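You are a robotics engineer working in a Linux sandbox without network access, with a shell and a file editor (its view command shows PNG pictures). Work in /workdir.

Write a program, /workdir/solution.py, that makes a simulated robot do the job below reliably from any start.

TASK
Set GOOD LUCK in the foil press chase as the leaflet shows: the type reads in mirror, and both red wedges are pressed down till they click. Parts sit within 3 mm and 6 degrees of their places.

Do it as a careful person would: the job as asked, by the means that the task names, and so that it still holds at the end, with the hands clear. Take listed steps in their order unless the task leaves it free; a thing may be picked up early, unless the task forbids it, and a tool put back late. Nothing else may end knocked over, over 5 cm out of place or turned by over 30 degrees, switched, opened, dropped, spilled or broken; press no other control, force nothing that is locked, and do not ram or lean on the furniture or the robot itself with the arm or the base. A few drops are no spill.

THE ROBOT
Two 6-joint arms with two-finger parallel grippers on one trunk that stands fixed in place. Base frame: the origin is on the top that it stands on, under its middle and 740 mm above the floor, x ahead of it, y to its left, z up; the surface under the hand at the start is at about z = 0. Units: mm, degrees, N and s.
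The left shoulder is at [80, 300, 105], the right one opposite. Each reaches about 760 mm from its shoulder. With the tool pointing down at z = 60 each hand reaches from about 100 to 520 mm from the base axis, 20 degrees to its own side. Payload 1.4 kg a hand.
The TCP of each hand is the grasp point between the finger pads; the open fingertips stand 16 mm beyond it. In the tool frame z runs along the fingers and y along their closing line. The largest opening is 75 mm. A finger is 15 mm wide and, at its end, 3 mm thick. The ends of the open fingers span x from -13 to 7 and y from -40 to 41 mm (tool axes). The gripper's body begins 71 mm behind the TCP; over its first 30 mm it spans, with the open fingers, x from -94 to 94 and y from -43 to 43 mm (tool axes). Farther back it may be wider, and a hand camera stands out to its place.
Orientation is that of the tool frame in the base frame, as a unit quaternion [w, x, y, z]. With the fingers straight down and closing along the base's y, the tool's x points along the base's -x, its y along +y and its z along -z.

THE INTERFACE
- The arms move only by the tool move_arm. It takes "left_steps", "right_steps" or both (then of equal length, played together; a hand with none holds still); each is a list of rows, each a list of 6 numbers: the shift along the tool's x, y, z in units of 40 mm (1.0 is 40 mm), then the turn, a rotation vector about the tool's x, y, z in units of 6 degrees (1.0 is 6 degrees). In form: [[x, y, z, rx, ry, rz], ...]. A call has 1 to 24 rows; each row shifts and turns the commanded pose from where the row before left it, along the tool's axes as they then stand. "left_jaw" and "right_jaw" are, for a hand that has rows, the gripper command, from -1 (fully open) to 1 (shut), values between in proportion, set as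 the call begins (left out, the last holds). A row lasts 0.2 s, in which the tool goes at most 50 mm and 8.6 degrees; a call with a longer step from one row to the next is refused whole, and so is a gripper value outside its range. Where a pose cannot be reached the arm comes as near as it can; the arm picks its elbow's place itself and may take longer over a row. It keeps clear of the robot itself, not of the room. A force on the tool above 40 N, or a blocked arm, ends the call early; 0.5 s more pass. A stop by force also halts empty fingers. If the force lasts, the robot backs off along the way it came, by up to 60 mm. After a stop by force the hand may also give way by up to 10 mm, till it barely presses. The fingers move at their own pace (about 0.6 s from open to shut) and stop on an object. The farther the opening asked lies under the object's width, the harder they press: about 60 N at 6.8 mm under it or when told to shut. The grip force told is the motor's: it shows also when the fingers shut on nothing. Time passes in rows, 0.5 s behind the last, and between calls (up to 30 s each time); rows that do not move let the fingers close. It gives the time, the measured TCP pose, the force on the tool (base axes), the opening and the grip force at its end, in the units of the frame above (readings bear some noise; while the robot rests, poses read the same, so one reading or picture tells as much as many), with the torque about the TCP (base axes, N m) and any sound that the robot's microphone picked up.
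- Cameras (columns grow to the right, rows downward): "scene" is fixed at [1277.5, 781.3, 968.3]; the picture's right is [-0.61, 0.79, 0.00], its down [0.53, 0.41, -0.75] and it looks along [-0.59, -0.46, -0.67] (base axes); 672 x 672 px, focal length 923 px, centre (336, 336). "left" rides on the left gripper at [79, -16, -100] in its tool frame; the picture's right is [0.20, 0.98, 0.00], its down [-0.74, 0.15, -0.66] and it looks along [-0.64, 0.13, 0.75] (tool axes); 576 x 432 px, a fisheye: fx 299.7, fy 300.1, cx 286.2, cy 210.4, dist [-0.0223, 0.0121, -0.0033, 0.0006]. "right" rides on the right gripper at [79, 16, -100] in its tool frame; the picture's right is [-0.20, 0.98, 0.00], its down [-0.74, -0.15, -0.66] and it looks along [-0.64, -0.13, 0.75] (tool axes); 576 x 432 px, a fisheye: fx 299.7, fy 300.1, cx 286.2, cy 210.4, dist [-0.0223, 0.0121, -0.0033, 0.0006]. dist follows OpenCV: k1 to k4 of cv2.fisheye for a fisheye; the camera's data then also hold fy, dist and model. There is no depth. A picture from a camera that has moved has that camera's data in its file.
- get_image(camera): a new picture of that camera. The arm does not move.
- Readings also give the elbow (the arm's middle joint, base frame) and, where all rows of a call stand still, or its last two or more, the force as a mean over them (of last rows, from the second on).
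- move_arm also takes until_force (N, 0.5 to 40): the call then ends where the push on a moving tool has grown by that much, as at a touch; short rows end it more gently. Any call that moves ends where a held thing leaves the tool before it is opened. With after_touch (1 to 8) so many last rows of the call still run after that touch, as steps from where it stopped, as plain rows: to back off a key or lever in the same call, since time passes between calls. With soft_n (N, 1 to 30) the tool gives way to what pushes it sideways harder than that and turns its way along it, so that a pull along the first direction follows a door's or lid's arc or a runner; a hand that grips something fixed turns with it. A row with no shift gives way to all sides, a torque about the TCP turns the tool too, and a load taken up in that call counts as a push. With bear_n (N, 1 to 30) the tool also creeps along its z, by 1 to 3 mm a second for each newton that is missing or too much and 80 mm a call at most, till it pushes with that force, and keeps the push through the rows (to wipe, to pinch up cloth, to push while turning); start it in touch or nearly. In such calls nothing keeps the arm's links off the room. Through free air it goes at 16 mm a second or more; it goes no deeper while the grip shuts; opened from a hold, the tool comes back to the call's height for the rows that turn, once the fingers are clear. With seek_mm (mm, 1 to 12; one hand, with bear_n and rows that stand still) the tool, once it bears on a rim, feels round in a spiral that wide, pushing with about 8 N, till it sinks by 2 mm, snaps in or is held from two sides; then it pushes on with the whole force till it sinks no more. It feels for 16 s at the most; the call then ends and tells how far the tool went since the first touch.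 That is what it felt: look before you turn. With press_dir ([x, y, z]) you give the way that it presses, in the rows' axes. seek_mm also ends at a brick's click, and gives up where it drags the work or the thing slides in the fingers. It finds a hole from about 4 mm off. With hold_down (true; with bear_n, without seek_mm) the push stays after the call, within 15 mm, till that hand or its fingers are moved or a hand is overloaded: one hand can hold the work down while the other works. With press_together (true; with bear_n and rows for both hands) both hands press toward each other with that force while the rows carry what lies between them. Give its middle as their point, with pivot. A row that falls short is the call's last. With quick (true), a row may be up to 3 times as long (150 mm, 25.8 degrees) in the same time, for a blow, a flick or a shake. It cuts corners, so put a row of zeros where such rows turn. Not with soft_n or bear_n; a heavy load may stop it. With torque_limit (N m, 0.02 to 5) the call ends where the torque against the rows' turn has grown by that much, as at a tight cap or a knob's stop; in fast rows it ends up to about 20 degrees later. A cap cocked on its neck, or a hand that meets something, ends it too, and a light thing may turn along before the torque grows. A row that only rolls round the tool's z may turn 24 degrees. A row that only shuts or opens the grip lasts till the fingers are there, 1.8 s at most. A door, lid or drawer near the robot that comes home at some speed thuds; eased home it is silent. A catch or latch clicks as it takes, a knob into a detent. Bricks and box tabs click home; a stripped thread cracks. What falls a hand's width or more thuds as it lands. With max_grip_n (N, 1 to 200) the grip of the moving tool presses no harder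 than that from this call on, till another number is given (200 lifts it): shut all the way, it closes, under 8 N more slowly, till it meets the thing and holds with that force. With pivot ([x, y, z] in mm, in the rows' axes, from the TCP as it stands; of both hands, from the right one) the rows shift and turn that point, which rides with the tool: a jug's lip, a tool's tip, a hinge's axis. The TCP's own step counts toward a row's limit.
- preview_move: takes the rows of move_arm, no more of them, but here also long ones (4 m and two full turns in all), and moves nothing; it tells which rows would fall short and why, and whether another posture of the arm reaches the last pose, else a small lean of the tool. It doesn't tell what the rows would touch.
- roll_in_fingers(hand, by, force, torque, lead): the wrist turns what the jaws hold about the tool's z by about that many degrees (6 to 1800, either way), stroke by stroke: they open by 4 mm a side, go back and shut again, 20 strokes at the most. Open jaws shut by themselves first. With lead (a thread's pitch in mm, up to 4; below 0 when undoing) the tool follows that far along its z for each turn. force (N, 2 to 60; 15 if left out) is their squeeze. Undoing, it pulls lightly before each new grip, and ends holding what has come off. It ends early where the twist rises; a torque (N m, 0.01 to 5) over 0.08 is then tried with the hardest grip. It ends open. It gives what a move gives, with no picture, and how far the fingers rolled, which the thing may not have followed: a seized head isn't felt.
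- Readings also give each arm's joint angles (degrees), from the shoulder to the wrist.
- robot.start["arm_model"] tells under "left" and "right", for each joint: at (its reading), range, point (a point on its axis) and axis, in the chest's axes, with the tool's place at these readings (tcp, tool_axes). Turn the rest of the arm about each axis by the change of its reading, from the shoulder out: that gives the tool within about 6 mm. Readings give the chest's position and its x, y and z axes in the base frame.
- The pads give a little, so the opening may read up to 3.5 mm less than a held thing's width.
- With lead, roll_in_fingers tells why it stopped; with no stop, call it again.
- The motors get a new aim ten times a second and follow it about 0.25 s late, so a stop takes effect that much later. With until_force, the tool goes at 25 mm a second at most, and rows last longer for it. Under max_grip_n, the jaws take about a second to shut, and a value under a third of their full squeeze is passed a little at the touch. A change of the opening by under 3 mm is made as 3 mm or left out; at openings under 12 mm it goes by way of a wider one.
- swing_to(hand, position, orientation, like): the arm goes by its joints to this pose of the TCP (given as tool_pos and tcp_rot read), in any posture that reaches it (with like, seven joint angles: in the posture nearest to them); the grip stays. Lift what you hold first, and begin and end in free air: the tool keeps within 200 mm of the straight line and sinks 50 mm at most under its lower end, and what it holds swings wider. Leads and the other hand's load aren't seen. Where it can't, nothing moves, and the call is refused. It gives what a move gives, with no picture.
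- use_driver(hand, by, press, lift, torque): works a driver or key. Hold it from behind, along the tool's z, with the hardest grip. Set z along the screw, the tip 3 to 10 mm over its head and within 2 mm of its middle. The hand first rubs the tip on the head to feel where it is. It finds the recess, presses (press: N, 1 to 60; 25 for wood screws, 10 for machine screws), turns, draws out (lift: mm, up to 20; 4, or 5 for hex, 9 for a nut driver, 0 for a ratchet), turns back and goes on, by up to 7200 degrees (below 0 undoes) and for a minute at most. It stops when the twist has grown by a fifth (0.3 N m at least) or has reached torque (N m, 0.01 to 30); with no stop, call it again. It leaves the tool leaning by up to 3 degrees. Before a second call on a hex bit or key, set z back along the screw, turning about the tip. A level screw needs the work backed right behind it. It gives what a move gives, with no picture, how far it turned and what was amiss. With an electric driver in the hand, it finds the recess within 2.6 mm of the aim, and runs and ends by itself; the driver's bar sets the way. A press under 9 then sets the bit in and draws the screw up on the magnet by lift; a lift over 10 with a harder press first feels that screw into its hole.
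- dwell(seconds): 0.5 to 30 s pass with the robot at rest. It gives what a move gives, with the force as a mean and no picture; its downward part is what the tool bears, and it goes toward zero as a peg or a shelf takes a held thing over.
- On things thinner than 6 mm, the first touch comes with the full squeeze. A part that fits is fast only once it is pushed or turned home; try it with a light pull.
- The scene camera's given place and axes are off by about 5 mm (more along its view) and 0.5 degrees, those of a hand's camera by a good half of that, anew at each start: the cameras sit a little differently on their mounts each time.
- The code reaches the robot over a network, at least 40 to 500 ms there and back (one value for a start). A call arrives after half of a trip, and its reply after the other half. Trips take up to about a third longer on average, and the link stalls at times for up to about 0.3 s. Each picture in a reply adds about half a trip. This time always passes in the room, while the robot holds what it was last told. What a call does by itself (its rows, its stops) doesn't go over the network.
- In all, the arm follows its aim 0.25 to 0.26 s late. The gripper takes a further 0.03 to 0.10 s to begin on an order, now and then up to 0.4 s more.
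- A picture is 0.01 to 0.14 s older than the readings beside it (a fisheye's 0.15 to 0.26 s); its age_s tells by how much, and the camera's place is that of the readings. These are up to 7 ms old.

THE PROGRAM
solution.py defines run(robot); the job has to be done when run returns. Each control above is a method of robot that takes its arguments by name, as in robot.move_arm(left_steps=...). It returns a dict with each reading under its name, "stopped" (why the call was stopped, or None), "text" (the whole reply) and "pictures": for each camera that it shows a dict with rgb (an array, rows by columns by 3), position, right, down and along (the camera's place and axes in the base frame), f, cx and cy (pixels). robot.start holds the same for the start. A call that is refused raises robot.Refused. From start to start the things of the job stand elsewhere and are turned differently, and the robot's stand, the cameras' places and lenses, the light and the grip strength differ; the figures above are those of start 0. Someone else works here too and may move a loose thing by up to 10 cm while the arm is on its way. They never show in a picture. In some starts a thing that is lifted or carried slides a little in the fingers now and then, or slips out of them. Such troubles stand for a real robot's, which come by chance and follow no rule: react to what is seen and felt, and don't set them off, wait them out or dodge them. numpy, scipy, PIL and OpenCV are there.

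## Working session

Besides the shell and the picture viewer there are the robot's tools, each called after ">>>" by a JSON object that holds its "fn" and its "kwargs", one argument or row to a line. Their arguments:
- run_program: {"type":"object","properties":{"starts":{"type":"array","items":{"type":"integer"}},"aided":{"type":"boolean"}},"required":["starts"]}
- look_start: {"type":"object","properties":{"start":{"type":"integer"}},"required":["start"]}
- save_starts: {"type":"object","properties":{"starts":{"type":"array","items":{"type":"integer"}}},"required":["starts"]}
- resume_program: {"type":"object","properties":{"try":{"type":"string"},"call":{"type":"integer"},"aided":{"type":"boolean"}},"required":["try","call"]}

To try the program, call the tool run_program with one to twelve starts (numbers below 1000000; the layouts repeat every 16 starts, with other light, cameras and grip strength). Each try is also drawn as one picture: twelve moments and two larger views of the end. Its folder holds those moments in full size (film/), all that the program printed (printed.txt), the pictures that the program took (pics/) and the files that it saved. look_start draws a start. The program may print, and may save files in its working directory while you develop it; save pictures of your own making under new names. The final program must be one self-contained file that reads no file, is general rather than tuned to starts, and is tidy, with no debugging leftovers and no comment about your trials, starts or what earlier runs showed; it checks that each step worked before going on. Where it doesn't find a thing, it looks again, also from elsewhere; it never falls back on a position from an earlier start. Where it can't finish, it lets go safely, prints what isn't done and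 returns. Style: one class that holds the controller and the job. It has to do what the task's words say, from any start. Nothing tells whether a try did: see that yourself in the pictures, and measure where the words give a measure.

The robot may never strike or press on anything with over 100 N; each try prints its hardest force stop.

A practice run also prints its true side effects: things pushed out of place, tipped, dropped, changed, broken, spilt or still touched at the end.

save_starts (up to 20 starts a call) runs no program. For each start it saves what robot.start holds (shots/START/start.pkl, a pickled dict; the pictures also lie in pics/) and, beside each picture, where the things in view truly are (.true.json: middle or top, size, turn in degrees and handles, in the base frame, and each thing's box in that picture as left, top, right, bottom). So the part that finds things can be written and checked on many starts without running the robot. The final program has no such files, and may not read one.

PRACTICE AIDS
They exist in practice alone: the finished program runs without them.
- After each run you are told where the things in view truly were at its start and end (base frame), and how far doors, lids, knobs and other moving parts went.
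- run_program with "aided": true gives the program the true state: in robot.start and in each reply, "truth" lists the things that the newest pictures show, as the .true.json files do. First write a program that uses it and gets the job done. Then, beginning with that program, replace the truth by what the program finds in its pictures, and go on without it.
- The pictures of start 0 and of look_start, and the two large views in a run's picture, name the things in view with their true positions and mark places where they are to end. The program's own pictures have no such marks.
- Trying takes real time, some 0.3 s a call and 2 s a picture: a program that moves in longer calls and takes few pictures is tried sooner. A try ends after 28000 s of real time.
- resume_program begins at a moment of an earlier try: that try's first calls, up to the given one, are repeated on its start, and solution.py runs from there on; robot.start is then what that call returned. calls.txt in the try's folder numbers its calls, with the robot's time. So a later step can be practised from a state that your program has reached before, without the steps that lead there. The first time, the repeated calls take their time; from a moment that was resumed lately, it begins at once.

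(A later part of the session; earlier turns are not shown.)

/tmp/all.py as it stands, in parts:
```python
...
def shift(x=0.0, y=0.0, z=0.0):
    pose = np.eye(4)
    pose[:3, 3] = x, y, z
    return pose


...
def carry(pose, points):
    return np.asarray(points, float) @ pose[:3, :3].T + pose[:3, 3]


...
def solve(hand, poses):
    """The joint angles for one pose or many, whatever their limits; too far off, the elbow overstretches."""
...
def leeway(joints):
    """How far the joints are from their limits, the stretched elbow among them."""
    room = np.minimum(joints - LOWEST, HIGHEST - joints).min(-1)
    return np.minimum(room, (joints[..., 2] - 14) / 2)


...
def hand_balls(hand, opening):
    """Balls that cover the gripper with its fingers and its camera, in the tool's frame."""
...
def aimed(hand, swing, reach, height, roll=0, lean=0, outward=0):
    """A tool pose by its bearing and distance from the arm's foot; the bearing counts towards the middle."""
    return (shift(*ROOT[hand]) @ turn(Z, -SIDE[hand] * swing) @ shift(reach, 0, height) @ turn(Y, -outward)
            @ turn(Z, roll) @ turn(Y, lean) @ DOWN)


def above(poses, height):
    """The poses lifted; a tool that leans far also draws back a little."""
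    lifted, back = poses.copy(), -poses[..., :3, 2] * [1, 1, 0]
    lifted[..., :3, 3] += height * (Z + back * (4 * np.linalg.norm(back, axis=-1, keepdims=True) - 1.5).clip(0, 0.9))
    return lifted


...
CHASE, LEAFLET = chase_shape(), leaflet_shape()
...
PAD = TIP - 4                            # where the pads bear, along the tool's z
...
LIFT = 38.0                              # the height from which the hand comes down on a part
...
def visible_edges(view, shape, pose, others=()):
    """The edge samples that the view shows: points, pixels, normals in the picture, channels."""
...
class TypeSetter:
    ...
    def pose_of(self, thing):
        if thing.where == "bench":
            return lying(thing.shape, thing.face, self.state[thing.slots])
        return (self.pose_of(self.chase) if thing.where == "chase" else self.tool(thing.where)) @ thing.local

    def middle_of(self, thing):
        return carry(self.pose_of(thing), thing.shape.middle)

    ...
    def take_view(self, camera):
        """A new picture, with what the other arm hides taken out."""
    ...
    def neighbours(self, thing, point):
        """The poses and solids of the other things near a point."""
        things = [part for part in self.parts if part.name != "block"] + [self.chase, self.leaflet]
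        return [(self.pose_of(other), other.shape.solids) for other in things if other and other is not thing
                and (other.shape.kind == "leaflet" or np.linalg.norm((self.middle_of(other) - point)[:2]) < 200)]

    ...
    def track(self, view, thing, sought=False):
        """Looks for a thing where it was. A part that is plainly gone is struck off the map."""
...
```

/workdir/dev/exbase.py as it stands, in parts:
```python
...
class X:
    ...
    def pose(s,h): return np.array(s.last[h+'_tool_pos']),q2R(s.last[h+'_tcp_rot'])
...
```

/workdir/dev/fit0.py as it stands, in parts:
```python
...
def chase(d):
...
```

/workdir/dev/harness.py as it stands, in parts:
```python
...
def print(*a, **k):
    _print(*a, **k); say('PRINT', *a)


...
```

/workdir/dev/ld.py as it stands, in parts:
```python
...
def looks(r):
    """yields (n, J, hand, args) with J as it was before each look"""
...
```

View /workdir/runs/044_start163/dbg/0039.jpg

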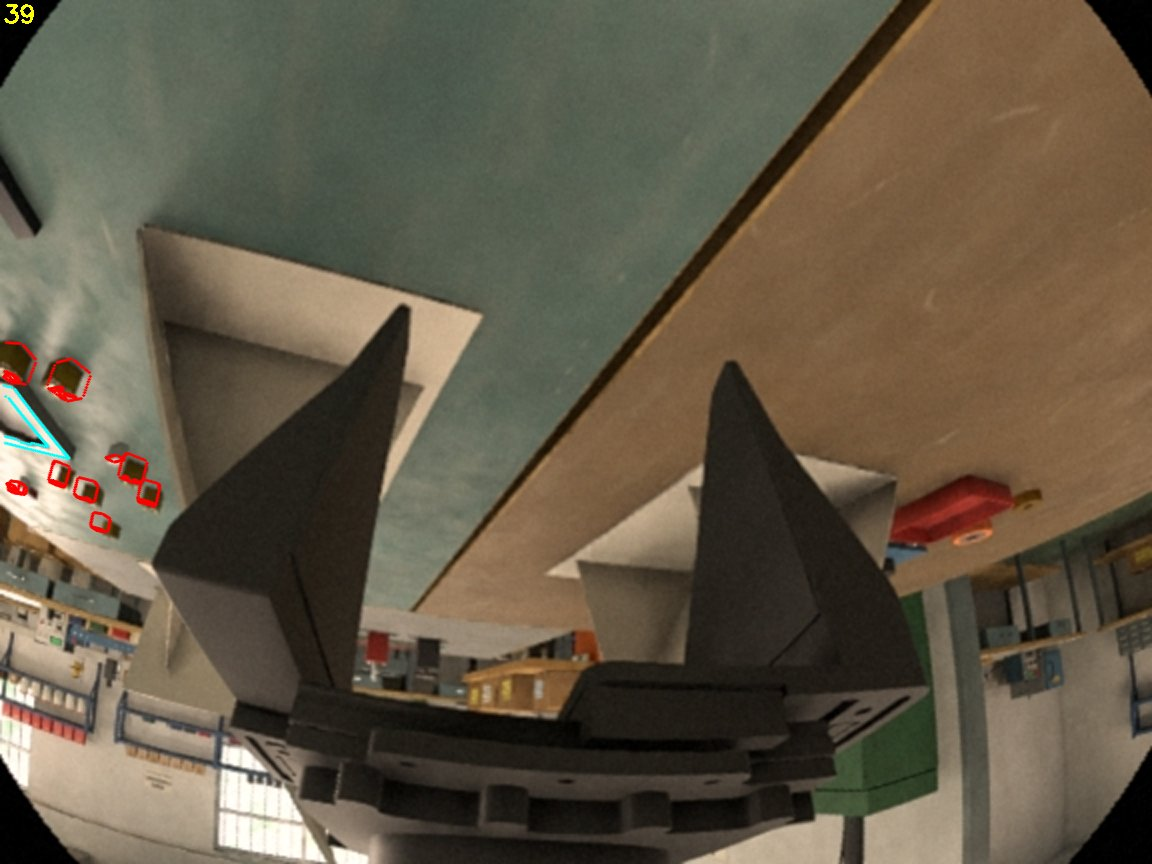

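```bash
cd /workdir
cat > /tmp/t.py <<'E'
from scipy.optimize import minimize
# farthest radius of the lowest fingertip region at given lean, by hand geometry
for roll in (0,180,90):
  for lean in (20,30,40,45,50,55,60,65,70,75):
    tool=lambda r,z:aimed('right',20,r,z,roll=roll,outward=lean)@shift(z=-PAD)
    b=hand_balls('right',26);low=(carry(tool(0,0),b[:,:3])[:,2]-b[:,3]);z=max(1.5-low.min(),8)
    rs=np.arange(500,800,1.);q=solve('right',np.array([tool(r,z) for r in rs]));q2=solve('right',above(np.array([tool(r,z) for r in rs]),LIFT))
    ok=(leeway(q)>1.6);ok2=ok&(leeway(q2)>1.6);ok3=leeway(q)>-1
    f=lambda o:(rs[o].max(),q[o][-1].round()) if o.any() else None
    print(roll,lean,'z %.0f'%z,f(ok2),f(ok),f(ok3) and f(ok3)[0])
E
dev/py /tmp/t.py; ls runs/043_start171/pics/*right.json | tail -5 | while read f; do echo $f $(cut -c1-45 $f); done; tail -16 runs/043_start171/calls.txt | tr '\n' ';'
```

```text
0 20 z 8 (np.float64(543.0), array([20., 59., 40., 61., 90., -0.])) (np.float64(557.0), array([20., 71., 18., 72., 90., -0.])) 558.0
0 30 z 8 (np.float64(600.0), array([20., 67., 27., 55., 90., -0.])) (np.float64(603.0), array([20., 71., 20., 59., 90., -0.])) 604.0
0 40 z 8 (np.float64(648.0), array([20., 73., 21., 47., 90., -0.])) (np.float64(648.0), array([20., 73., 21., 47., 90., -0.])) 649.0
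0 45 z 9 (np.float64(670.0), array([20., 75., 19., 41., 90., -0.])) (np.float64(670.0), array([20., 75., 19., 41., 90., -0.])) 671.0
0 50 z 9 (np.float64(690.0), array([20., 75., 21., 34., 90., -0.])) (np.float64(690.0), array([20., 75., 21., 34., 90., -0.])) 691.0
0 55 z 20 (np.float64(707.0), array([20., 76., 21., 28., 90., -0.])) (np.float64(707.0), array([20., 76., 21., 28., 90., -0.])) 709.0
0 60 z 33 (np.float64(723.0), array([20., 77., 20., 23., 90., -0.])) (np.float64(723.0), array([20., 77., 20., 23., 90., -0.])) 724.0
0 65 z 46 (np.float64(738.0), array([20., 79., 17., 19., 90., -0.])) (np.float64(738.0), array([20., 79., 17., 19., 90., -0.])) 739.0
0 70 z 58 (np.float64(750.0), array([20., 77., 22., 11., 90., -0.])) (np.float64(750.0), array([20., 77., 22., 11., 90., -0.])) 752.0
0 75 z 71 (np.float64(762.0), array([20., 79., 19.,  7., 90.,  0.])) (np.float64(762.0), array([20., 79., 19.,  7., 90.,  0.])) 763.0
180 20 z 8 None None None
180 30 z 9 None None None
180 40 z 16 None None None
180 45 z 25 None None None
180 50 z 35 None None None
180 55 z 44 None None None
180 60 z 54 None None None
180 65 z 64 None None None
180 70 z 74 None None None
180 75 z 83 None None None
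90 20 z 11 (np.float64(587.0), array([ 25.,  61.,  39.,  60.,  92., -86.])) (np.float64(600.0), array([ 25.,  72.,  19.,  70.,  92., -86.])) 601.0
90 30 z 13 (np.float64(642.0), array([ 25.,  70.,  25.,  55.,  92., -86.])) (np.float64(644.0), array([ 25.,  73.,  19.,  58.,  92., -86.])) 645.0
90 40 z 15 (np.float64(685.0), array([ 24.,  75.,  20.,  44.,  93., -87.])) (np.float64(685.0), array([ 24.,  75.,  20.,  44.,  93., -87.])) 686.0
90 45 z 16 (np.float64(704.0), array([ 24.,  77.,  20.,  38.,  93., -87.])) (np.float64(704.0), array([ 24.,  77.,  20.,  38.,  93., -87.])) 705.0
90 50 z 16 (np.float64(721.0), array([ 24.,  78.,  21.,  31.,  93., -87.])) (np.float64(721.0), array([ 24.,  78.,  21.,  31.,  93., -87.])) 722.0
90 55 z 17 (np.float64(737.0), array([ 24.,  81.,  19.,  25.,  93., -88.])) (np.float64(737.0), array([ 24.,  81.,  19.,  25.,  93., -88.])) 738.0
90 60 z 17 (np.float64(750.0), array([ 24.,  82.,  21.,  17.,  94., -88.])) (np.float64(750.0), array([ 24.,  82.,  21.,  17.,  94., -88.])) 751.0
90 65 z 18 (np.float64(761.0), array([ 24.,  84.,  22.,   9.,  94., -88.])) (np.float64(761.0), array([ 24.,  84.,  22.,   9.,  94., -88.])) 763.0
90 70 z 19 (np.float64(770.0), array([ 24.,  86.,  21.,   3.,  94., -89.])) (np.float64(770.0), array([ 24.,  86.,  21.,   3.,  94., -89.])) 771.0
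90 75 z 27 (np.float64(777.0), array([ 24.,  89.,  19.,  -3.,  94., -89.])) (np.float64(777.0), array([ 24.,  89.,  19.,  -3.,  94., -89.])) 778.0
runs/043_start171/pics/094_right.json {"position": [539.3, -107.1, 34.9], "right":
runs/043_start171/pics/101_right.json {"position": [547.0, -215.1, 167.5], "right":
runs/043_start171/pics/105_right.json {"position": [589.2, -148.4, 72.5], "right":
runs/043_start171/pics/107_right.json {"position": [610.6, -126.2, 30.7], "right":
runs/043_start171/pics/114_right.json {"position": [547.8, -212.3, 168.8], "right":
79 123.7 s move_arm;80 126.1 s move_arm;81 127.4 s move_arm;82 127.6 s get_image;83 132.3 s move_arm;84 133.5 s move_arm;85 133.7 s get_image;86 136.2 s move_arm;87 136.4 s get_image;88 137.6 s move_arm;89 139.7 s move_arm;90 141.8 s move_arm;91 144.0 s move_arm;92 145.1 s move_arm;93 145.3 s get_image;94 169.1 s move_arm;
```

```bash
cd /workdir && cat > /tmp/t.py <<'E'
import os
rows=[]
for d in sorted(glob.glob('/workdir/runs/042_*'))+['/workdir/runs/044_start163']:
    r=os.path.basename(d);tr=open(d+'/trace.txt').read()
    seen={int(m[1]) for m in re.finditer(r'\[(\d+)\] look \w+ \[[^\]]*\]h-?\d+ C',tr)}
    last=None
    for n,J,hand,a in looks(r):
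        rel=lambda J,h:(J.tool(h)[:2,3]-J.state[J.chase.slots][:2])
        if n not in seen: continue
        eye=(J.tool(hand)@J.mount[hand])[:3,3];dist=np.linalg.norm(eye-J.middle_of(J.chase))
        if dist<400: rows.append((dist,1,0,0));continue
        v=J.take_view(hand);pose=J.pose_of(J.chase);e=visible_edges(v,CHASE,pose,J.neighbours(J.chase,pose[:3,3]))
        s0=J.state.copy();r0=rel(J,hand);J.track(v,J.chase);jump=np.linalg.norm(rel(J,hand)-r0)
        rows.append((dist,e.share,jump,np.linalg.norm((J.state-s0)[J.chase.slots][:2])))
        if jump>4: print(r,n,hand,np.round(rows[-1],2))
a=np.array(rows);print(len(a),[(lo,int(((a[:,0]>lo)&(a[:,0]<lo+50)).sum())) for lo in range(300,800,50)])
E
dev/py /tmp/t.py
```

```text
  File "/tmp/_run_4463.py", line 8, in <module>
    for n,J,hand,a in looks(r):
                      ~~~~~^^^
  File "<string>", line 44, in looks
  File "<string>", line 17, in __init__
FileNotFoundError: [Errno 2] No such file or directory: '/workdir/runs/042_start140/log.pkl'
```

```bash
cd /workdir && ls && wc -l src/*.py && ls runs | tail -30 && ls runs/043_start164 | head -20 && ls runs/043_start164/pics | tail -5
```

```text
dev
pics
runs
shots
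solution.py
src
start0
    93 src/a_geom.py
   166 src/b_arm.py
   375 src/c_shapes.py
   193 src/d_vision.py
   194 src/d_vision2.py
   318 src/e_state.py
   171 src/f_motion.py
   139 src/g_plan.py
   330 src/g_plan2.py
   174 src/h_job.py
  2153 total
041_start135
041_start136
041_start137
041_start138
041_start139
042_start140
042_start141
042_start142
042_start143
042_start144
042_start145
042_start147
042_start155
042_start156
042_start157
042_start158
042_start159
043_start160
043_start161
043_start162
043_start163
043_start164
043_start165
043_start166
043_start167
043_start168
043_start169
043_start170
043_start171
044_start163
calls.txt
film
film.png
pics
printed.txt
solution.py
606_right.png
624_right.json
624_right.png
628_right.json
628_right.png
```

```bash
cd /workdir && cat src/a_geom.py src/b_arm.py src/c_shapes.py
```

```text
"""Sets GOOD LUCK in the foil press chase.

The scene camera finds the chase and the leaflet's stand; the hands' cameras find the parts and read
their letters. All are measured by fitting their edges to the pictures, which also shows how far the
arms truly are from their readings. The parts go in in the leaflet's order: the bar, the spacers, the
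type, and last the wedges, which are pressed till they click. A part that no hand can take straight
to its seat goes by way of the bench.

Lengths are in mm and angles in degrees; a pose is a 4 x 4 matrix. The chase's frame lies on the
table under its middle, x towards the spacers' end and y away from the label. A part's frame lies
in the middle of its foot, with the axes that it has when it sits in the chase.
"""
import re
from contextlib import suppress
from functools import cache
from itertools import product
from types import SimpleNamespace as Record

import cv2
import numpy as np
from scipy.sparse import csr_matrix
from scipy.sparse.csgraph import dijkstra
from scipy.spatial import ConvexHull
from scipy.spatial.transform import Rotation

# ---------------------------------------------------------------- poses

X, Y, Z = np.eye(3)


def shift(x=0.0, y=0.0, z=0.0):
    pose = np.eye(4)
    pose[:3, 3] = x, y, z
    return pose


def twist(vector):
    """The pose of a shift (first three numbers) and a rotation vector (last three)."""
    pose = shift(*vector[:3])
    pose[:3, :3] = cv2.Rodrigues(np.radians(np.asarray(vector[3:], float)))[0]
    return pose


def untwist(pose):
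    return np.r_[pose[:3, 3], Rotation.from_matrix(pose[:3, :3]).as_rotvec(degrees=True)]


def turn(axis, angle):
    return twist(np.r_[0, 0, 0, axis * angle])


def euler(axes, angles):
    """The poses of one or many sets of Euler angles."""
    poses = np.tile(np.eye(4), angles.shape[:-1] + (1, 1))
    poses[..., :3, :3] = Rotation.from_euler(axes, angles, degrees=True).as_matrix()
    return poses


def invert(pose):
    back = np.eye(4)
    back[:3, :3] = pose[:3, :3].T
    back[:3, 3] = -pose[:3, :3].T @ pose[:3, 3]
    return back


def carry(pose, points):
    return np.asarray(points, float) @ pose[:3, :3].T + pose[:3, 3]


def about(point, pose):
    """The motion `pose`, made about `point` instead of the origin."""
    return shift(*point) @ pose @ shift(*-np.asarray(point, float))


def unit(vectors):
    return vectors / (np.linalg.norm(vectors, axis=-1, keepdims=True) + 1e-12)


def heading(vector):
    return np.degrees(np.arctan2(vector[1], vector[0]))


def gap(first, second):
    """Distance and angle between two poses."""
    step = untwist(invert(first) @ second)
    return np.linalg.norm(step[:3]), np.linalg.norm(step[3:])


def slopes(function, at, step=1e-3):
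    """Value and Jacobian of a function."""
    value = function(at)
    return value, np.stack([(function(at + step * way) - value) / step for way in np.eye(len(at))], -1)

# ---------------------------------------------------------------- arms

SIDE = {"left": 1, "right": -1}
OTHER = {"left": "right", "right": "left"}
ROOT = {hand: np.array([60.0, 300 * side, 0]) for hand, side in SIDE.items()}
LOWEST = np.array([-148, -88, 2, -88, 2, -118])
HIGHEST = np.array([173, 118, 175, 88, 178, 118])
STIFFNESS = np.array([80, 80, 80, 10, 10, 10])           # N m to the radian
UPPER_ARM, FOREARM, WRIST, HAND = 264.0, (245.0, 0, 60.0), 74.0, (44.0, 0, 166.25)
DOWN = np.diag([-1.0, 1, -1, 1])
TIP = 15.3                               # the fingertips' distance beyond the TCP
WIDEST = 75.0
MOUNT = {"left": twist([78.8, -16.45, -99.95, -34.3, -27.97, 74.73]),
         "right": twist([78.8, 16.45, -99.95, -29.5, -36.3, 96.82])}


def arm_frames(hand, joints):
    """The frames of the upper arm, the forearm, the wrist and the tool."""
    side = SIDE[hand]
    upper = shift(*ROOT[hand]) @ turn(Z, -side * joints[0]) @ shift(20, 0, 105) @ turn(Y, joints[1])
    fore = upper @ shift(z=UPPER_ARM) @ turn(Y, joints[2] - 90)
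    wrist = fore @ shift(*FOREARM) @ turn(Y, joints[3] - 90)
    tool = wrist @ shift(z=-WRIST) @ turn(X, side * (joints[4] - 90)) @ turn(Z, side * joints[5]) @ DOWN
    return upper, fore, wrist, tool @ shift(*HAND)


def solve(hand, poses):
    """The joint angles for one pose or many, whatever their limits; too far off, the elbow overstretches."""
    side, axes = SIDE[hand], poses[..., :3, :3] * [-1, 1, -1]
    x, y, z = np.moveaxis(poses[..., :3, 3] - poses[..., :3, :3] @ HAND - ROOT[hand] - 105 * Z, -1, 0)
    swing = np.arctan2(y, x)
    cos, sin = np.cos(swing)[..., None], np.sin(swing)[..., None]
    outward, sideways = cos * axes[..., 0, :] + sin * axes[..., 1, :], cos * axes[..., 1, :] - sin * axes[..., 0, :]
    pitch = np.arctan2(outward[..., 2], axes[..., 2, 2])
    out, up = np.hypot(x, y) - 20 + WRIST * np.sin(pitch), z + WRIST * np.cos(pitch)
    fore = np.linalg.norm(FOREARM)
    stretch = (out ** 2 + up ** 2 - UPPER_ARM ** 2 - fore ** 2) / (2 * UPPER_ARM * fore)
    bend = np.arccos(stretch.clip(-1, 1)) - 4.5 * (stretch - 1).clip(0)
    shoulder = np.arctan2(out, up) - np.arctan2(fore * np.sin(bend), UPPER_ARM + fore * np.cos(bend))
    elbow = bend + np.arctan2(FOREARM[2], FOREARM[0])
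    return np.degrees(np.stack([-side * swing, shoulder, elbow, pitch - shoulder - elbow + np.pi,
                                np.pi / 2 - side * np.arcsin(sideways[..., 2].clip(-1, 1)),
                                side * np.arctan2(sideways[..., 0], sideways[..., 1])], -1))


def leeway(joints):
    """How far the joints are from their limits, the stretched elbow among them."""
    room = np.minimum(joints - LOWEST, HIGHEST - joints).min(-1)
    return np.minimum(room, (joints[..., 2] - 14) / 2)


def pushing(hand, joints, force):
    """The joint angles to aim at so that the soft arm, held at these, pushes with this force."""
    levers = slopes(lambda at: carry(arm_frames(hand, at)[3], TIP * Z), joints)[1]
    aim = joints + np.degrees(np.degrees(force @ levers) / 1000 / STIFFNESS)
    while force.any() and leeway(aim) < min(1, leeway(joints) - 0.1):
        aim = joints + 0.8 * (aim - joints)
    return aim


def is_cramped(hand, joints):
    """Whether the hand is near its own shoulder, the trunk or the other arm."""
    x, y, _ = arm_frames(hand, joints)[3][:3, 3]
    return joints[2] > 120 or np.hypot(x, y) < 240 or SIDE[hand] * y < -130


def sweep(hand, start, goal):
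    """Joint angles from start to goal, a row apart, along which the tool's height changes evenly."""
    ends = [arm_frames(hand, joints)[3] for joints in (start, goal)]
    length, angle = gap(*ends)
    count = int(max(length / 30, angle / 7, np.abs(goal - start).max() / 7)) + 1
    path = []
    for share in np.linspace(0, 1, count + 1)[1:]:
        joints = start + share * (goal - start)
        pose = arm_frames(hand, joints)[3]
        pose[2, 3] = (1 - share) * ends[0][2, 3] + share * ends[1][2, 3]
        path.append(solve(hand, pose) if leeway(solve(hand, pose)) > 2 else joints)
    return path


def rows_between(poses):
    """The robot's rows that lead from each pose to the next."""
    return [(untwist(invert(a) @ b) / [40, 40, 40, 6, 6, 6]).tolist() for a, b in zip(poses, poses[1:])]


# What the readings leave out, and its likely size: the joints' offsets, their play, the base's
# shift and tilt, and the give of four joints under the arm's weight.
ERROR_MEANS = np.r_[[0] * 18, 0.2, 0.1, 1.6, -0.7]
ERROR_SIZES = np.r_[1, 1, 1, 2.5, 2.5, 3, [0.12] * 6, 20, 20, 20, 0.8, 0.8, 0.3, 0.4, 0.4, 0.7, 0.5]
PLAY, BASE, GIVE = slice(6, 12), slice(12, 18), slice(18, 22)


def joint_errors(joints, errors):
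    """By how much the joints stand off their readings."""
    slants = np.stack([joints[..., 1], joints[..., 1:3].sum(-1), joints[..., 1:4].sum(-1), joints[..., 4] - 90], -1)
    give = np.zeros(joints.shape)
    give[..., 1:5] = errors[GIVE] * np.sin(np.radians(slants))
    return errors[:6] + errors[PLAY] + give


def base_error(hand, errors):
    return about(ROOT[hand], twist(errors[BASE]))


def true_frames(hand, joints, errors):
    """Where an arm's frames truly are at these readings."""
    return base_error(hand, errors) @ np.array(arm_frames(hand, joints + joint_errors(joints, errors)))


def joints_to_read(hand, poses, errors):
    """What the joints have to read for the tool to be truly at the poses."""
    joints = solve(hand, invert(base_error(hand, errors)) @ poses)
    return joints - joint_errors(joints - errors[:6], errors)


# Balls (x, y, z, radius) that cover the upper arm, the forearm, the wrist and the gripper's body.
LINK_BALLS = ([(0, 0, z, 44) for z in (80, 160, 220)],
              [(0, 0, 0, 50), (20, 0, 45, 50)] + [(x, 0, 60, 42) for x in (75, 120, 165, 205)],
              [(0, 0, 0, 48), (40, 0, -35, 42), (0, 0, -74, 46), (55, 0, -74, 45)],
              [(x, y, -71, 16) for x in (-90, -68, -46, -24, -3) for y in (-32, 0, 32)]
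              + [(-44, 0, -100, 38), (-44, 0, -130, 38)])
# A finger's rim: tool x and z, and how far its inner and outer faces lie behind the pad.
FINGER_RIM = np.array([(6, -45, 2, 22), (6, -26, 1.5, 14), (6, -11.6, 1.1, 7.6), (6, -3, 0.7, 6.2), (6, 6, 0.4, 4.6),
                       (6, TIP, 0, 2.9), (-0.8, TIP, 0, 2.9), (-7.5, TIP, 0, 2.9), (-12, 9.5, 0.2, 3.9),
                       (-16.5, 3.5, 0.5, 5), (-22, -3, 0.7, 6.2), (-31, -11.6, 1.1, 7.6), (-41, -21, 1.5, 12),
                       (-51, -28, 1.7, 15), (-62, -35, 2, 18), (-81, -44, 2, 22), (-95, -50, 2, 22)])


def hand_balls(hand, opening):
    """Balls that cover the gripper with its fingers and its camera, in the tool's frame."""
    side = SIDE[hand]
    camera = [(30, -6 * side, -88, 14), (58, -11 * side, -98, 14),
              (88, -28 * side, -108, 15), (88, -8 * side, -108, 15)]
    fingers = [(x, way * (opening / 2 + y), z, 0) for x, z, *faces in FINGER_RIM for y in faces for way in (1, -1)]
    return np.array(LINK_BALLS[3] + camera + fingers, float)


def carry_balls(pose, balls):
    balls = np.asarray(balls, float)
    return np.c_[carry(pose, balls[:, :3]), balls[:, 3]]


def arm_balls(frames, tool_balls):
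    return np.concatenate([carry_balls(*link) for link in zip(frames, LINK_BALLS[:3] + (tool_balls,))])


def aimed(hand, swing, reach, height, roll=0, lean=0, outward=0):
    """A tool pose by its bearing and distance from the arm's foot; the bearing counts towards the middle."""
    return (shift(*ROOT[hand]) @ turn(Z, -SIDE[hand] * swing) @ shift(reach, 0, height) @ turn(Y, -outward)
            @ turn(Z, roll) @ turn(Y, lean) @ DOWN)


def above(poses, height):
    """The poses lifted; a tool that leans far also draws back a little."""
    lifted, back = poses.copy(), -poses[..., :3, 2] * [1, 1, 0]
    lifted[..., :3, 3] += height * (Z + back * (4 * np.linalg.norm(back, axis=-1, keepdims=True) - 1.5).clip(0, 0.9))
    return lifted


def clearance(balls, room):
    """How far balls stay outside the margins of the solids and the other arm in a room."""
    depths = (room.planes[..., :3] @ balls[:, :3].T + room.planes[..., 3:]).max(1) - balls[:, 3]
    apart = np.linalg.norm(balls[:, None, :3] - room.balls[:, :3], axis=-1) - balls[:, 3:] - room.balls[:, 3]
    return min(depths.min(), apart.min())



# ---------------------------------------------------------------- shapes

# Colour channels; an edge is brighter in its channel on its left.
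LIGHT = np.array([1, 1, 1]) / 3
WARM = np.array([0.7, 0, -0.7])
RED = np.array([0.7, -0.7, 0])
NONE = np.zeros(3)
ANY = np.full(3, 9.0)                    # stands for a step of any colour
GOLD = np.array([1, 0, -0.6])

RIM, FLOOR = 16.0, 6.0                   # heights of the chase's top and of its pocket's floor
OUTER, POCKET, NOTCH = (82.5, 54.0), (58.3, 35.0), (64.7, 9.2)       # half sizes
ROW = 22.0                               # a row's distance from the chase's middle
DEPTH = 25.0                             # of every part, across its row
BRASS, BODY, FACE = 20.6, 21.8, 23.0     # heights of a type block's brass, of its shoulder and of its letter
STROKE = 3.6


def arc(x, y, half_width, half_height, start, end):
    angles = np.radians(np.linspace(start, end, int(abs(end - start) / 15) + 1))
    return list(np.c_[x + half_width * np.cos(angles), y + half_height * np.sin(angles)])


# Each type block's width, and the middle lines of its mirrored letter.
TYPE = {
    "G": (21.7, [arc(0, 0, 7.35, 6.95, 132, -180), [(-9, -0.6), (-0.7, -0.6)]]),
    "O": (22.6, [arc(0, 0, 7.55, 7, 0, 360)]),
    "D": (20.6, [[(8.8, 7)] + arc(0.4, 0, 7, 7, 90, 270) + [(8.8, -7)], [(7, 8.8), (7, -8.8)]]),
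    "L": (19.5, [[(6.1, 8.8), (6.1, -8.8)], [(7.9, -7), (-7.7, -7)]]),
    "U": (22.6, [[(-7.8, 8.8)] + arc(0, -0.85, 7.8, 6.15, 180, 360) + [(7.8, 8.8)]]),
    "C": (21.4, [arc(-0.9, 0, 7.25, 6.95, 136, -136)]),
    "K": (23.8, [[(8.5, 8.8), (8.5, -8.8)], [(8.5, -3), (-7.3, 8.7)], [(2.1, 0.9), (-7.3, -8.7)]]),
    "E": (19.7, [[(6.5, 8.8), (6.5, -8.8)], [(8.3, 7), (-8.1, 7)], [(8.3, 0), (-6.5, 0)], [(8.3, -7), (-8.1, -7)]]),
    "T": (21.7, [[(-8.75, 7), (8.75, 7)], [(0, 8.8), (0, -8.8)]]),
}


def edge(start, end, left, right, outline=NONE, crease=NONE, spacing=2.5, margin=1.2, most=99):
    """Samples of an edge. Each row: point, direction, the normals of the faces to its left and
    right, and the channel in which it shows with one of them in sight and with both."""
    start, end = np.array(start, float), np.array(end, float)
    length = np.linalg.norm(end - start)
    count = int(np.clip(round((length - 2 * margin) / spacing), 1, most))
    way = (end - start) / length
    spots = margin + (np.arange(count) + 0.5) / count * (length - 2 * margin)
    return [(start + spot * way, way, left, right, outline, crease) for spot in spots]


def ring(corners):
    return zip(corners, list(corners[1:]) + [corners[0]])


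def rectangle(left, right, near, far, z):
    return [(left, near, z), (right, near, z), (right, far, z), (left, far, z)]


def decal(corners, channel):
    """The edge samples round a flat patch."""
    return [row for start, end in ring(corners) for row in edge(start, end, Z, Z, crease=channel)]


def solid(corners):
    """A convex body: its corners, and the planes that bound it."""
    corners = np.array(corners, float)
    return Record(corners=corners, planes=np.unique(ConvexHull(corners).equations.round(6), axis=0))


def box(left, right, near, far, bottom, top):
    return solid(rectangle(left, right, near, far, bottom) + rectangle(left, right, near, far, top))


def part_shape(kind, levels, outline, crease=NONE, extra=(), spacing=2.5):
    """A convex part from its level sections (width, depth, height), the lowest first."""
    rings = np.array([rectangle(-width / 2, width / 2, -depth / 2, depth / 2, z) for width, depth, z in levels])
    sides = unit(np.cross(np.roll(rings[1:], -1, 1) - rings[1:], rings[1:] - rings[:-1]))
    faces, rows = [[-Z] * 4, *sides, [Z] * 4], list(extra)
    for i, k in product(range(len(rings)), range(4)):
        lines = [(rings[i, k], rings[i, (k + 1) % 4], faces[i + 1][k], faces[i][k])]
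< truncated lines 339-370 >
...for run in (line, line[::-1]):
            for start, end in zip(run, run[1:]):
                out = np.cross(unit(end - start), Z) * STROKE / 2
                rows += edge(start + out, end + out, Z, Z, crease=LIGHT, spacing=2, margin=0)
            rows += edge(end + out, end - out, Z, Z, crease=LIGHT)
    rows = np.array(rows, float)
    beside = rows[:, 0] + 0.8 * np.cross(rows[:, 1], Z)
    return rows[stroke_distance(beside[:, :2], strokes) > STROKE / 2 + 0.4]


def type_shape(width, strokes):
    """A type block. Toppled, it shows the bright brass that lies under its dark shoulder."""
    shape = part_shape("type", block(width, DEPTH + 0.3, BODY), WARM, extra=letter_edges(strokes))
    shape.toppled = part_shape("type", block(width, DEPTH, BRASS), WARM, ANY, letter_edges(strokes)).edges
    return shape


def chase_shape():
    """The chase with its label and marks. Its pairs are two points and the colour step between them."""
    (ox, oy), (px, py), (nx, ny) = OUTER, POCKET, NOTCH
    half = [(px, -py), (px, -ny), (nx, -ny), (nx, ny), (px, ny), (px, py)]
    pocket = [(x, y, RIM) for x, y in half + [(-x, -y) for x, y in half]][::-1]
    rows = decal(rectangle(-35, 35, -50, -38.8, RIM + 0.2), LIGHT)
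    for y in (ROW, -ROW):
        rows += decal([(-73.9, y - 6.1, RIM + 0.2), (-62.8, y, RIM + 0.2), (-73.9, y + 6.1, RIM + 0.2)], RED)
    for corners, outline in ((rectangle(-ox, ox, -oy, oy, RIM), RED), (pocket, LIGHT)):
        for start, end in ring(np.array(corners)):
            rows += edge(start, end, Z, np.cross(unit(end - start), Z), outline, LIGHT, spacing=3)
    solids = [box(-ox, ox, -oy, oy, 0, FLOOR - 2)]
    for side in (1, -1):
        solids += [box(-ox, ox, side * py, side * oy, 0, RIM), box(side * nx, side * ox, -oy, oy, 0, RIM),
                   box(side * px, side * ox, ny, oy, 0, RIM), box(side * px, side * ox, -ny, -oy, 0, RIM),
                   box(side * ox, side * 106, -12, 12, 0, 7)]
    pairs = [((x, y * (oy - 9), RIM), (x, y * (oy + 16), 8), 8 * RED) for x in range(-72, 73, 24) for y in (1, -1)]
    pairs += [((x * (ox - 10), y, RIM), (x * (ox + 16), y, 8), 8 * RED) for y in (-44, -26, 26, 44) for x in (1, -1)]
    pairs += [((x, -44.5, RIM), (x, 44.5, RIM), 2.5 * LIGHT) for x in range(-27, 28, 9)]
    return Record(edges=np.array(rows, float), solids=solids, middle=RIM * Z, kind="chase", pairs=np.array(pairs),
                  grain=(9, 10))


def leaflet_shape():
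    """The stand with the leaflet; its frame lies in the middle of the front edge, y to the back."""
    face = turn(X, 60)
    sheet = carry(face, rectangle(-210, 210, 0, 301.5, 0))
    panels = [carry(face, np.c_[corners, np.zeros(4)]) for corners in (
        [(72, 29), (180, 29), (180, 100), (72, 100)], [(-85.5, 48), (20.5, 28.5), (35, 93.5), (-71, 112)],
        [(-191, 187), (-121, 175), (-111.5, 218), (-181, 230)])]
    rows = [row for corners, channel in [(sheet, LIGHT)] + [(panel, -LIGHT) for panel in panels]
            for start, end in ring(corners)
            for row in edge(start, end, face[:3, 2], face[:3, 2], crease=channel, spacing=12, margin=6)]
    pairs = [(carry(face, (x, 18, 0)), (x, -22, 0), 8 * RED) for x in range(-190, 191, 38)]
    for panel in panels:
        middle = panel.mean(0)
        for out in [(start + end) / 2 - middle for start, end in ring(panel)]:
            pairs += [(middle + out + 14 * unit(out), middle + out - 12 * unit(out), 2.5 * LIGHT)]
    return Record(edges=np.array(rows, float), solids=[solid(np.r_[sheet, rectangle(-210, 210, 0, 195, 0)[2:]])],
                  middle=sheet.mean(0) / 2, kind="leaflet", pairs=np.array(pairs), grain=(12, 5))


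# A finger's outline in its own camera: tool x, distance from the pad, tool z.
FINGER = np.array([(6.1, 21.46, -45), (6.07, 7.54, -11.62), (6.02, 2.81, 15.26), (6.02, -0.1, 15.26),
                   (-7.55, -0.1, 15.26), (-49.9, 2.02, -35)])


def fingers_shape(opening):
    """The gripper as its own camera sees it, in the tool's frame."""
    rows, solids = [], []
    for side in (1, -1):
        def place(points):
            return (np.array(points, float) + [0, opening / 2, 0]) * [1, side, 1]

        line = place(FINGER)[::side]
        for start, end in zip(line, line[1:]):
            rows += edge(start, end, X, X, crease=-LIGHT, margin=min(3, np.linalg.norm(end - start) / 8))
        solids.append(solid(place(list(FINGER[1:5]) + [(6, 1.2, -11.6), (-31, 1.2, -11.6), (-31, 7.5, -11.6),
                                                       (-7.5, 2.8, TIP)])))
        solids.append(solid(place([FINGER[1], (6, 1.2, -11.6), (-31, 1.2, -11.6), (-31, 7.5, -11.6)]
                                  + [(x, y, z) for x, z in ((7, -46), (7, -60), (-70, -46), (-70, -60))
                                     for y in (2, 23)])))
    solids.append(box(-105, 9, -48, 48, -110, -54))
    return Record(edges=np.array(rows, float), solids=solids, middle=TIP * Z, kind="fingers")


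CHASE, LEAFLET = chase_shape(), leaflet_shape()
LABEL = [box(-35, 35, -50, -38.8, RIM - 0.1, RIM + 0.2)]
# The robot's own fixed parts: its trunk, and the plates and turrets that the arms stand on.
POLE = [box(-46, 46, -46, 46, 0, 95), box(-160, 28, -28, 28, 0, 600)]
PLATES = [box(24, 96, 199 * side, 401 * side, 0, 4) for side in SIDE.values()]
TURRETS = [solid([carry(shift(*root + 3 * X) @ turn(Z, angle), (46, 19, z))
                  for angle in range(0, 360, 45) for z in (0, 140)]) for root in ROOT.values()]
SHAPES = {name: type_shape(*TYPE[name]) for name in TYPE}
SHAPES["block"] = part_shape("type", block(22, DEPTH, BODY), WARM)
SHAPES["spacer"] = part_shape("spacer", block(12, DEPTH, 19), ANY, ANY, spacing=2)
SHAPES["spacer"].edges[:, 0] = (SHAPES["spacer"].edges[:, 0] - 9.5 * Z) * [0.98, 0.99, 0.935] + 9.5 * Z    # bevelled
SHAPES["bar"] = part_shape("bar", block(129, 18, 10), RED - LIGHT, spacing=1.5)
SHAPES["wedge"] = part_shape("wedge", [(9.5, 23.2, 0), (13.9, DEPTH, 7), (13.9, DEPTH, 20.4)], RED, ANY)


def letter_pattern(strokes):
    across, down = np.meshgrid(np.arange(-13, 14) * GRAIN, np.arange(-14, 15) * GRAIN)
    ink = (STROKE / 2 - stroke_distance(np.c_[across.ravel(), down.ravel()], strokes)) / GRAIN + 0.5
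    return cv2.GaussianBlur(np.float32(ink.clip(0, 1).reshape(across.shape)), (0, 0), 0.7)


GRAIN = 0.8                              # mm to a pixel of the letters' patterns
PATTERNS = {name: letter_pattern(strokes) for name, (_, strokes) in TYPE.items()}
# The ways in which a part can lie; the first is upright.
FACES = [np.eye(4), turn(Y, 90), turn(Y, -90), turn(X, 90), turn(X, -90), turn(X, 180)]


def lying(shape, face, place):
    """The pose of a thing that lies on the bench on this face, at this x, y and heading."""
    if shape.kind in ("chase", "leaflet"):
        return shift(*place[:2]) @ turn(Z, place[2])
    height = np.abs(FACES[face][2, :3]) @ shape.size / 2
    return shift(*place[:2], height) @ turn(Z, place[2]) @ FACES[face] @ shift(*-shape.middle)


def is_upright(pose):
    return pose[2, 2] > 0.75


def tipped(shape, pose, axis, angle):
    """A part's pose turned about a level axis, so that it stands on its lowest edge."""
    pose = about(carry(pose, shape.middle), turn(axis, angle)) @ pose
    return shift(z=-carry(pose, shape.solids[0].corners)[:, 2].min()) @ pose


def distance(points, others):
    """How far points keep from solids, each group given with its pose; below zero, they are in one."""
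    return min((carry(invert(pose), points) @ body.planes[:, :3].T + body.planes[:, 3]).max(1).min()
               for pose, solids in others for body in solids)


def place_of(shape, pose):
    """The face, and the x, y and heading, that come nearest to a pose."""
    face = int(np.argmax([pose[2, :3] @ turned[2, :3] for turned in FACES]))
    spot = pose[:3, 3] if shape.kind in ("chase", "leaflet") else carry(pose, shape.middle)
    return face, np.r_[spot[:2], heading((pose @ FACES[face].T)[:, 0])]


def is_level(shape, pose):
    """Whether a part at this pose lies flat on one of its faces."""
    return gap(pose, lying(shape, *place_of(shape, pose)))[1] < 8


# ---------------------------------------------------------------- holds and places

PAD = TIP - 4                            # where the pads bear, along the tool's z
PAD_POINTS = np.array([(x, 0, z) for x in np.linspace(-7, 5.5, 6) for z in TIP - np.linspace(0.5, 9.5, 6)])
LIFT = 38.0                              # the height from which the hand comes down on a part
GAPE, RELEASE = 14.0, 7.0                # how much wider than a part the fingers open, on the bench and in the chase
DRAG = 70.0                              # how far a part is drawn over the bench in one stroke
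PRESS = 33                               # the force, in N, at which pressing on a wedge is given up
TWO_WAY = ("O", "bar", "spacer", "wedge")        # parts that may sit either way round


def overhang(shape, tools, way):
    """How far the fingers at these poses in a part's frame stand out over its neighbour on one side."""
    rim = np.array([(x, 0, TIP - back) for back in np.arange(0, 25, 0.5) for x in (7, -9 - 0.8 * back)])
    x, _, z = np.moveaxis(rim @ np.swapaxes(tools[..., :3, :3], -1, -2) + tools[..., None, :3, 3], -1, 0)
    return np.where(z < FACE + 0.5, way * x, 0).max(-1) - shape.size[0] / 2


@cache
def list_grasps(name):
    """The ways to hold a part, the best first: the tool's poses in its frame, its width between the
    pads, a cost, and whether the hold serves on each of its faces and for seating it."""
    shape = SHAPES[name]
    holds = []
    for across, axes in enumerate([np.eye(4), turn(Z, 90), turn(X, 90)][:1 if name == "bar" else 3]):
        length, width, height = np.abs(shape.size @ axes[:3, :3])
        alongs = (0, 20, 40, 58) if name == "bar" else (0, 5) if across else (0, 3, 5, 6.3, 7.5)
        ups = (1.3, 3) if name == "bar" else (0, height / 2 - 6, 6 - height / 2, height / 2 - 3, 3 - height / 2)
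        ups += (height / 2 - 2,) * (name == "wedge" and not across)
        for along, up, flip, lean in product({way * a for a in alongs for way in (1, -1)}, ups, (0, 180),
                                             range(-180, 180, 5)):
            pose = shift(along, 0, up) @ turn(Z, flip) @ turn(Y, lean) @ DOWN @ shift(z=-PAD)
            x, _, z = carry(pose, PAD_POINTS).T
            bite = np.mean((np.abs(x) < length / 2) & (np.abs(z) < height / 2))
            if bite > 0.4:
                holds.append((3 * (1 - bite) + 5 * abs(along) / length + across, shift(*shape.middle) @ axes @ pose,
                              width, not across and abs(lean) <= (30 if name == "wedge" else 25) and abs(along) < 30))
    costs, poses, widths, seating = map(np.array, zip(*sorted(holds, key=lambda hold: hold[0])))
    balls, on_face = hand_balls("left", 40), []
    for face in range(len(FACES)):
        tools = lying(shape, face, (0, 0, 0)) @ poses
        lowest = (tools[:, 2, :3] @ balls[:, :3].T + tools[:, 2, 3:] - balls[:, 3]).min(1)
        on_face.append((lowest > 1.55) & (np.abs(tools[:, 2, 1]) < 0.1))
    allowed = {"type": 0, "wedge": -1.0}.get(shape.kind, np.inf)
    seating = [seating & (overhang(shape, poses, way) < allowed) for way in (1, -1)]
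    return Record(poses=poses, widths=widths, costs=costs, on_face=np.array(on_face), seating=seating)


def make_nips(shape, face, draws):
    """Holds with the very fingertips, canted and askew, from rows of seven numbers between -1 and 1.

    Such a hold can draw a part along; its fault tells by how much it misses the part or meets the bench."""
    size = np.abs(FACES[face][:3, :3]) @ shape.size
    across = np.where(size[:2].max() > 30, size[1] > 30, draws[:, 0] > 0).astype(int)
    length, width = size[across], size[1 - across]
    skews, cant, lean = (draws[:, 4:] * [35, 35, 55]).T
    poses = euler("ZXY", np.c_[180 * (draws[:, 1] > 0), cant, lean]) @ DOWN @ shift(z=-PAD)
    poses[:, 0, 3] += draws[:, 2] * (length / 2 + 3)
    poses[:, 2, 3] += (draws[:, 3] + 1) * size[2] / 2
    pads = (PAD_POINTS @ poses[:, :3, :3].transpose(0, 2, 1) + poses[:, None, :3, 3]
            + np.multiply.outer((0.5, -0.5), width[:, None] * poses[:, :3, 1])[:, :, None])
    inside = np.minimum(length[:, None] / 2 - np.abs(pads[..., 0]), size[2] - pads[..., 2])
    bite = np.sort(inside)[..., -4].min(0)
    balls = hand_balls("left", size[:2].min() + GAPE)
    lowest = (poses[:, 2, :3] @ balls[:, :3].T + poses[:, 2, 3:] - balls[:, 3]).min(1)
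    return Record(poses=invert(lying(shape, face, (0, 0, 0))) @ euler("Z", 90 * across[:, None]) @ poses,
                  widths=width, skews=skews, faults=(2 - bite).clip(0) + (1.5 - lowest).clip(0),
                  costs=(skews / 25) ** 2 + (cant / 15) ** 2 + (lean / 40) ** 2 - bite.clip(0, 6) / 2)


def skewed(tools, angles):
    """Tool poses turned about the upright through their pads."""
    turned = euler("Z", np.asarray(angles)[..., None]) @ tools
    turned[..., :3, 3] = (tools @ [0, 0, PAD, 1])[..., :3] - PAD * turned[..., :3, 2]
    return turned


def cheapest_chain(costs, goals, fits):
    """The cheapest way from row 0 to a goal row, by turns along a row and a column: (row, column) pairs that fit."""
    rows, columns = np.nonzero(np.isfinite(costs))
    graph = csr_matrix((costs[rows, columns], (rows, len(costs) + columns)), (sum(costs.shape),) * 2)
    for _ in range(400):
        before = dijkstra(graph, False, list(goals), True, limit=1000, min_only=True)[1]
        chain = [0]
        while before[chain[-1]] >= 0:
            chain.append(before[chain[-1]])
        links = [(min(pair), max(pair) - len(costs)) for pair in zip(chain, chain[1:])]
        faults = [link for link in links if not fits(*link)]
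        if not faults:
            return links
        for row, column in faults:
            graph[row, len(costs) + column] = 2000
    return []


# Where a hand waits, the points of the bench that are searched, and the stands from which it is done.
PARKED = (-12, 225, 150)
BENCH = np.array([(x, y, 12) for x in range(30, 860, 25) for y in range(-575, 576, 25)
                  if np.hypot(x - 60, abs(y) - 300) < 780], float)
ROLLS = (-90, -45, 0, 45, 90)
STANDS = [*product(range(-30, 91, 15), (220, 300, 380, 460), (90, 130), ROLLS, (-20, 0, 25)),
          *product(range(-30, 61, 15), (540, 610), (140,), ROLLS, (0,), (30, 45))]


def seats():
    """The parts in the leaflet's order, each with its place in the chase."""
    places = [("bar", shift(z=FLOOR))] + [("spacer", shift(POCKET[0] - 6, y, FLOOR)) for y in (ROW, -ROW)]
    for word, y in (("GOOD", ROW), ("LUCK", -ROW)):
        end = POCKET[0] - 12
        for name in word:
            places.append((name, shift(end - TYPE[name][0] / 2, y, FLOOR)))
            end -= TYPE[name][0] + 0.3
    return places + [("wedge", shift(7.3 - POCKET[0], y, FLOOR)) for y in (ROW, -ROW)]


SEATS = seats()
NAMES = [name for name, _ in SEATS]
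```

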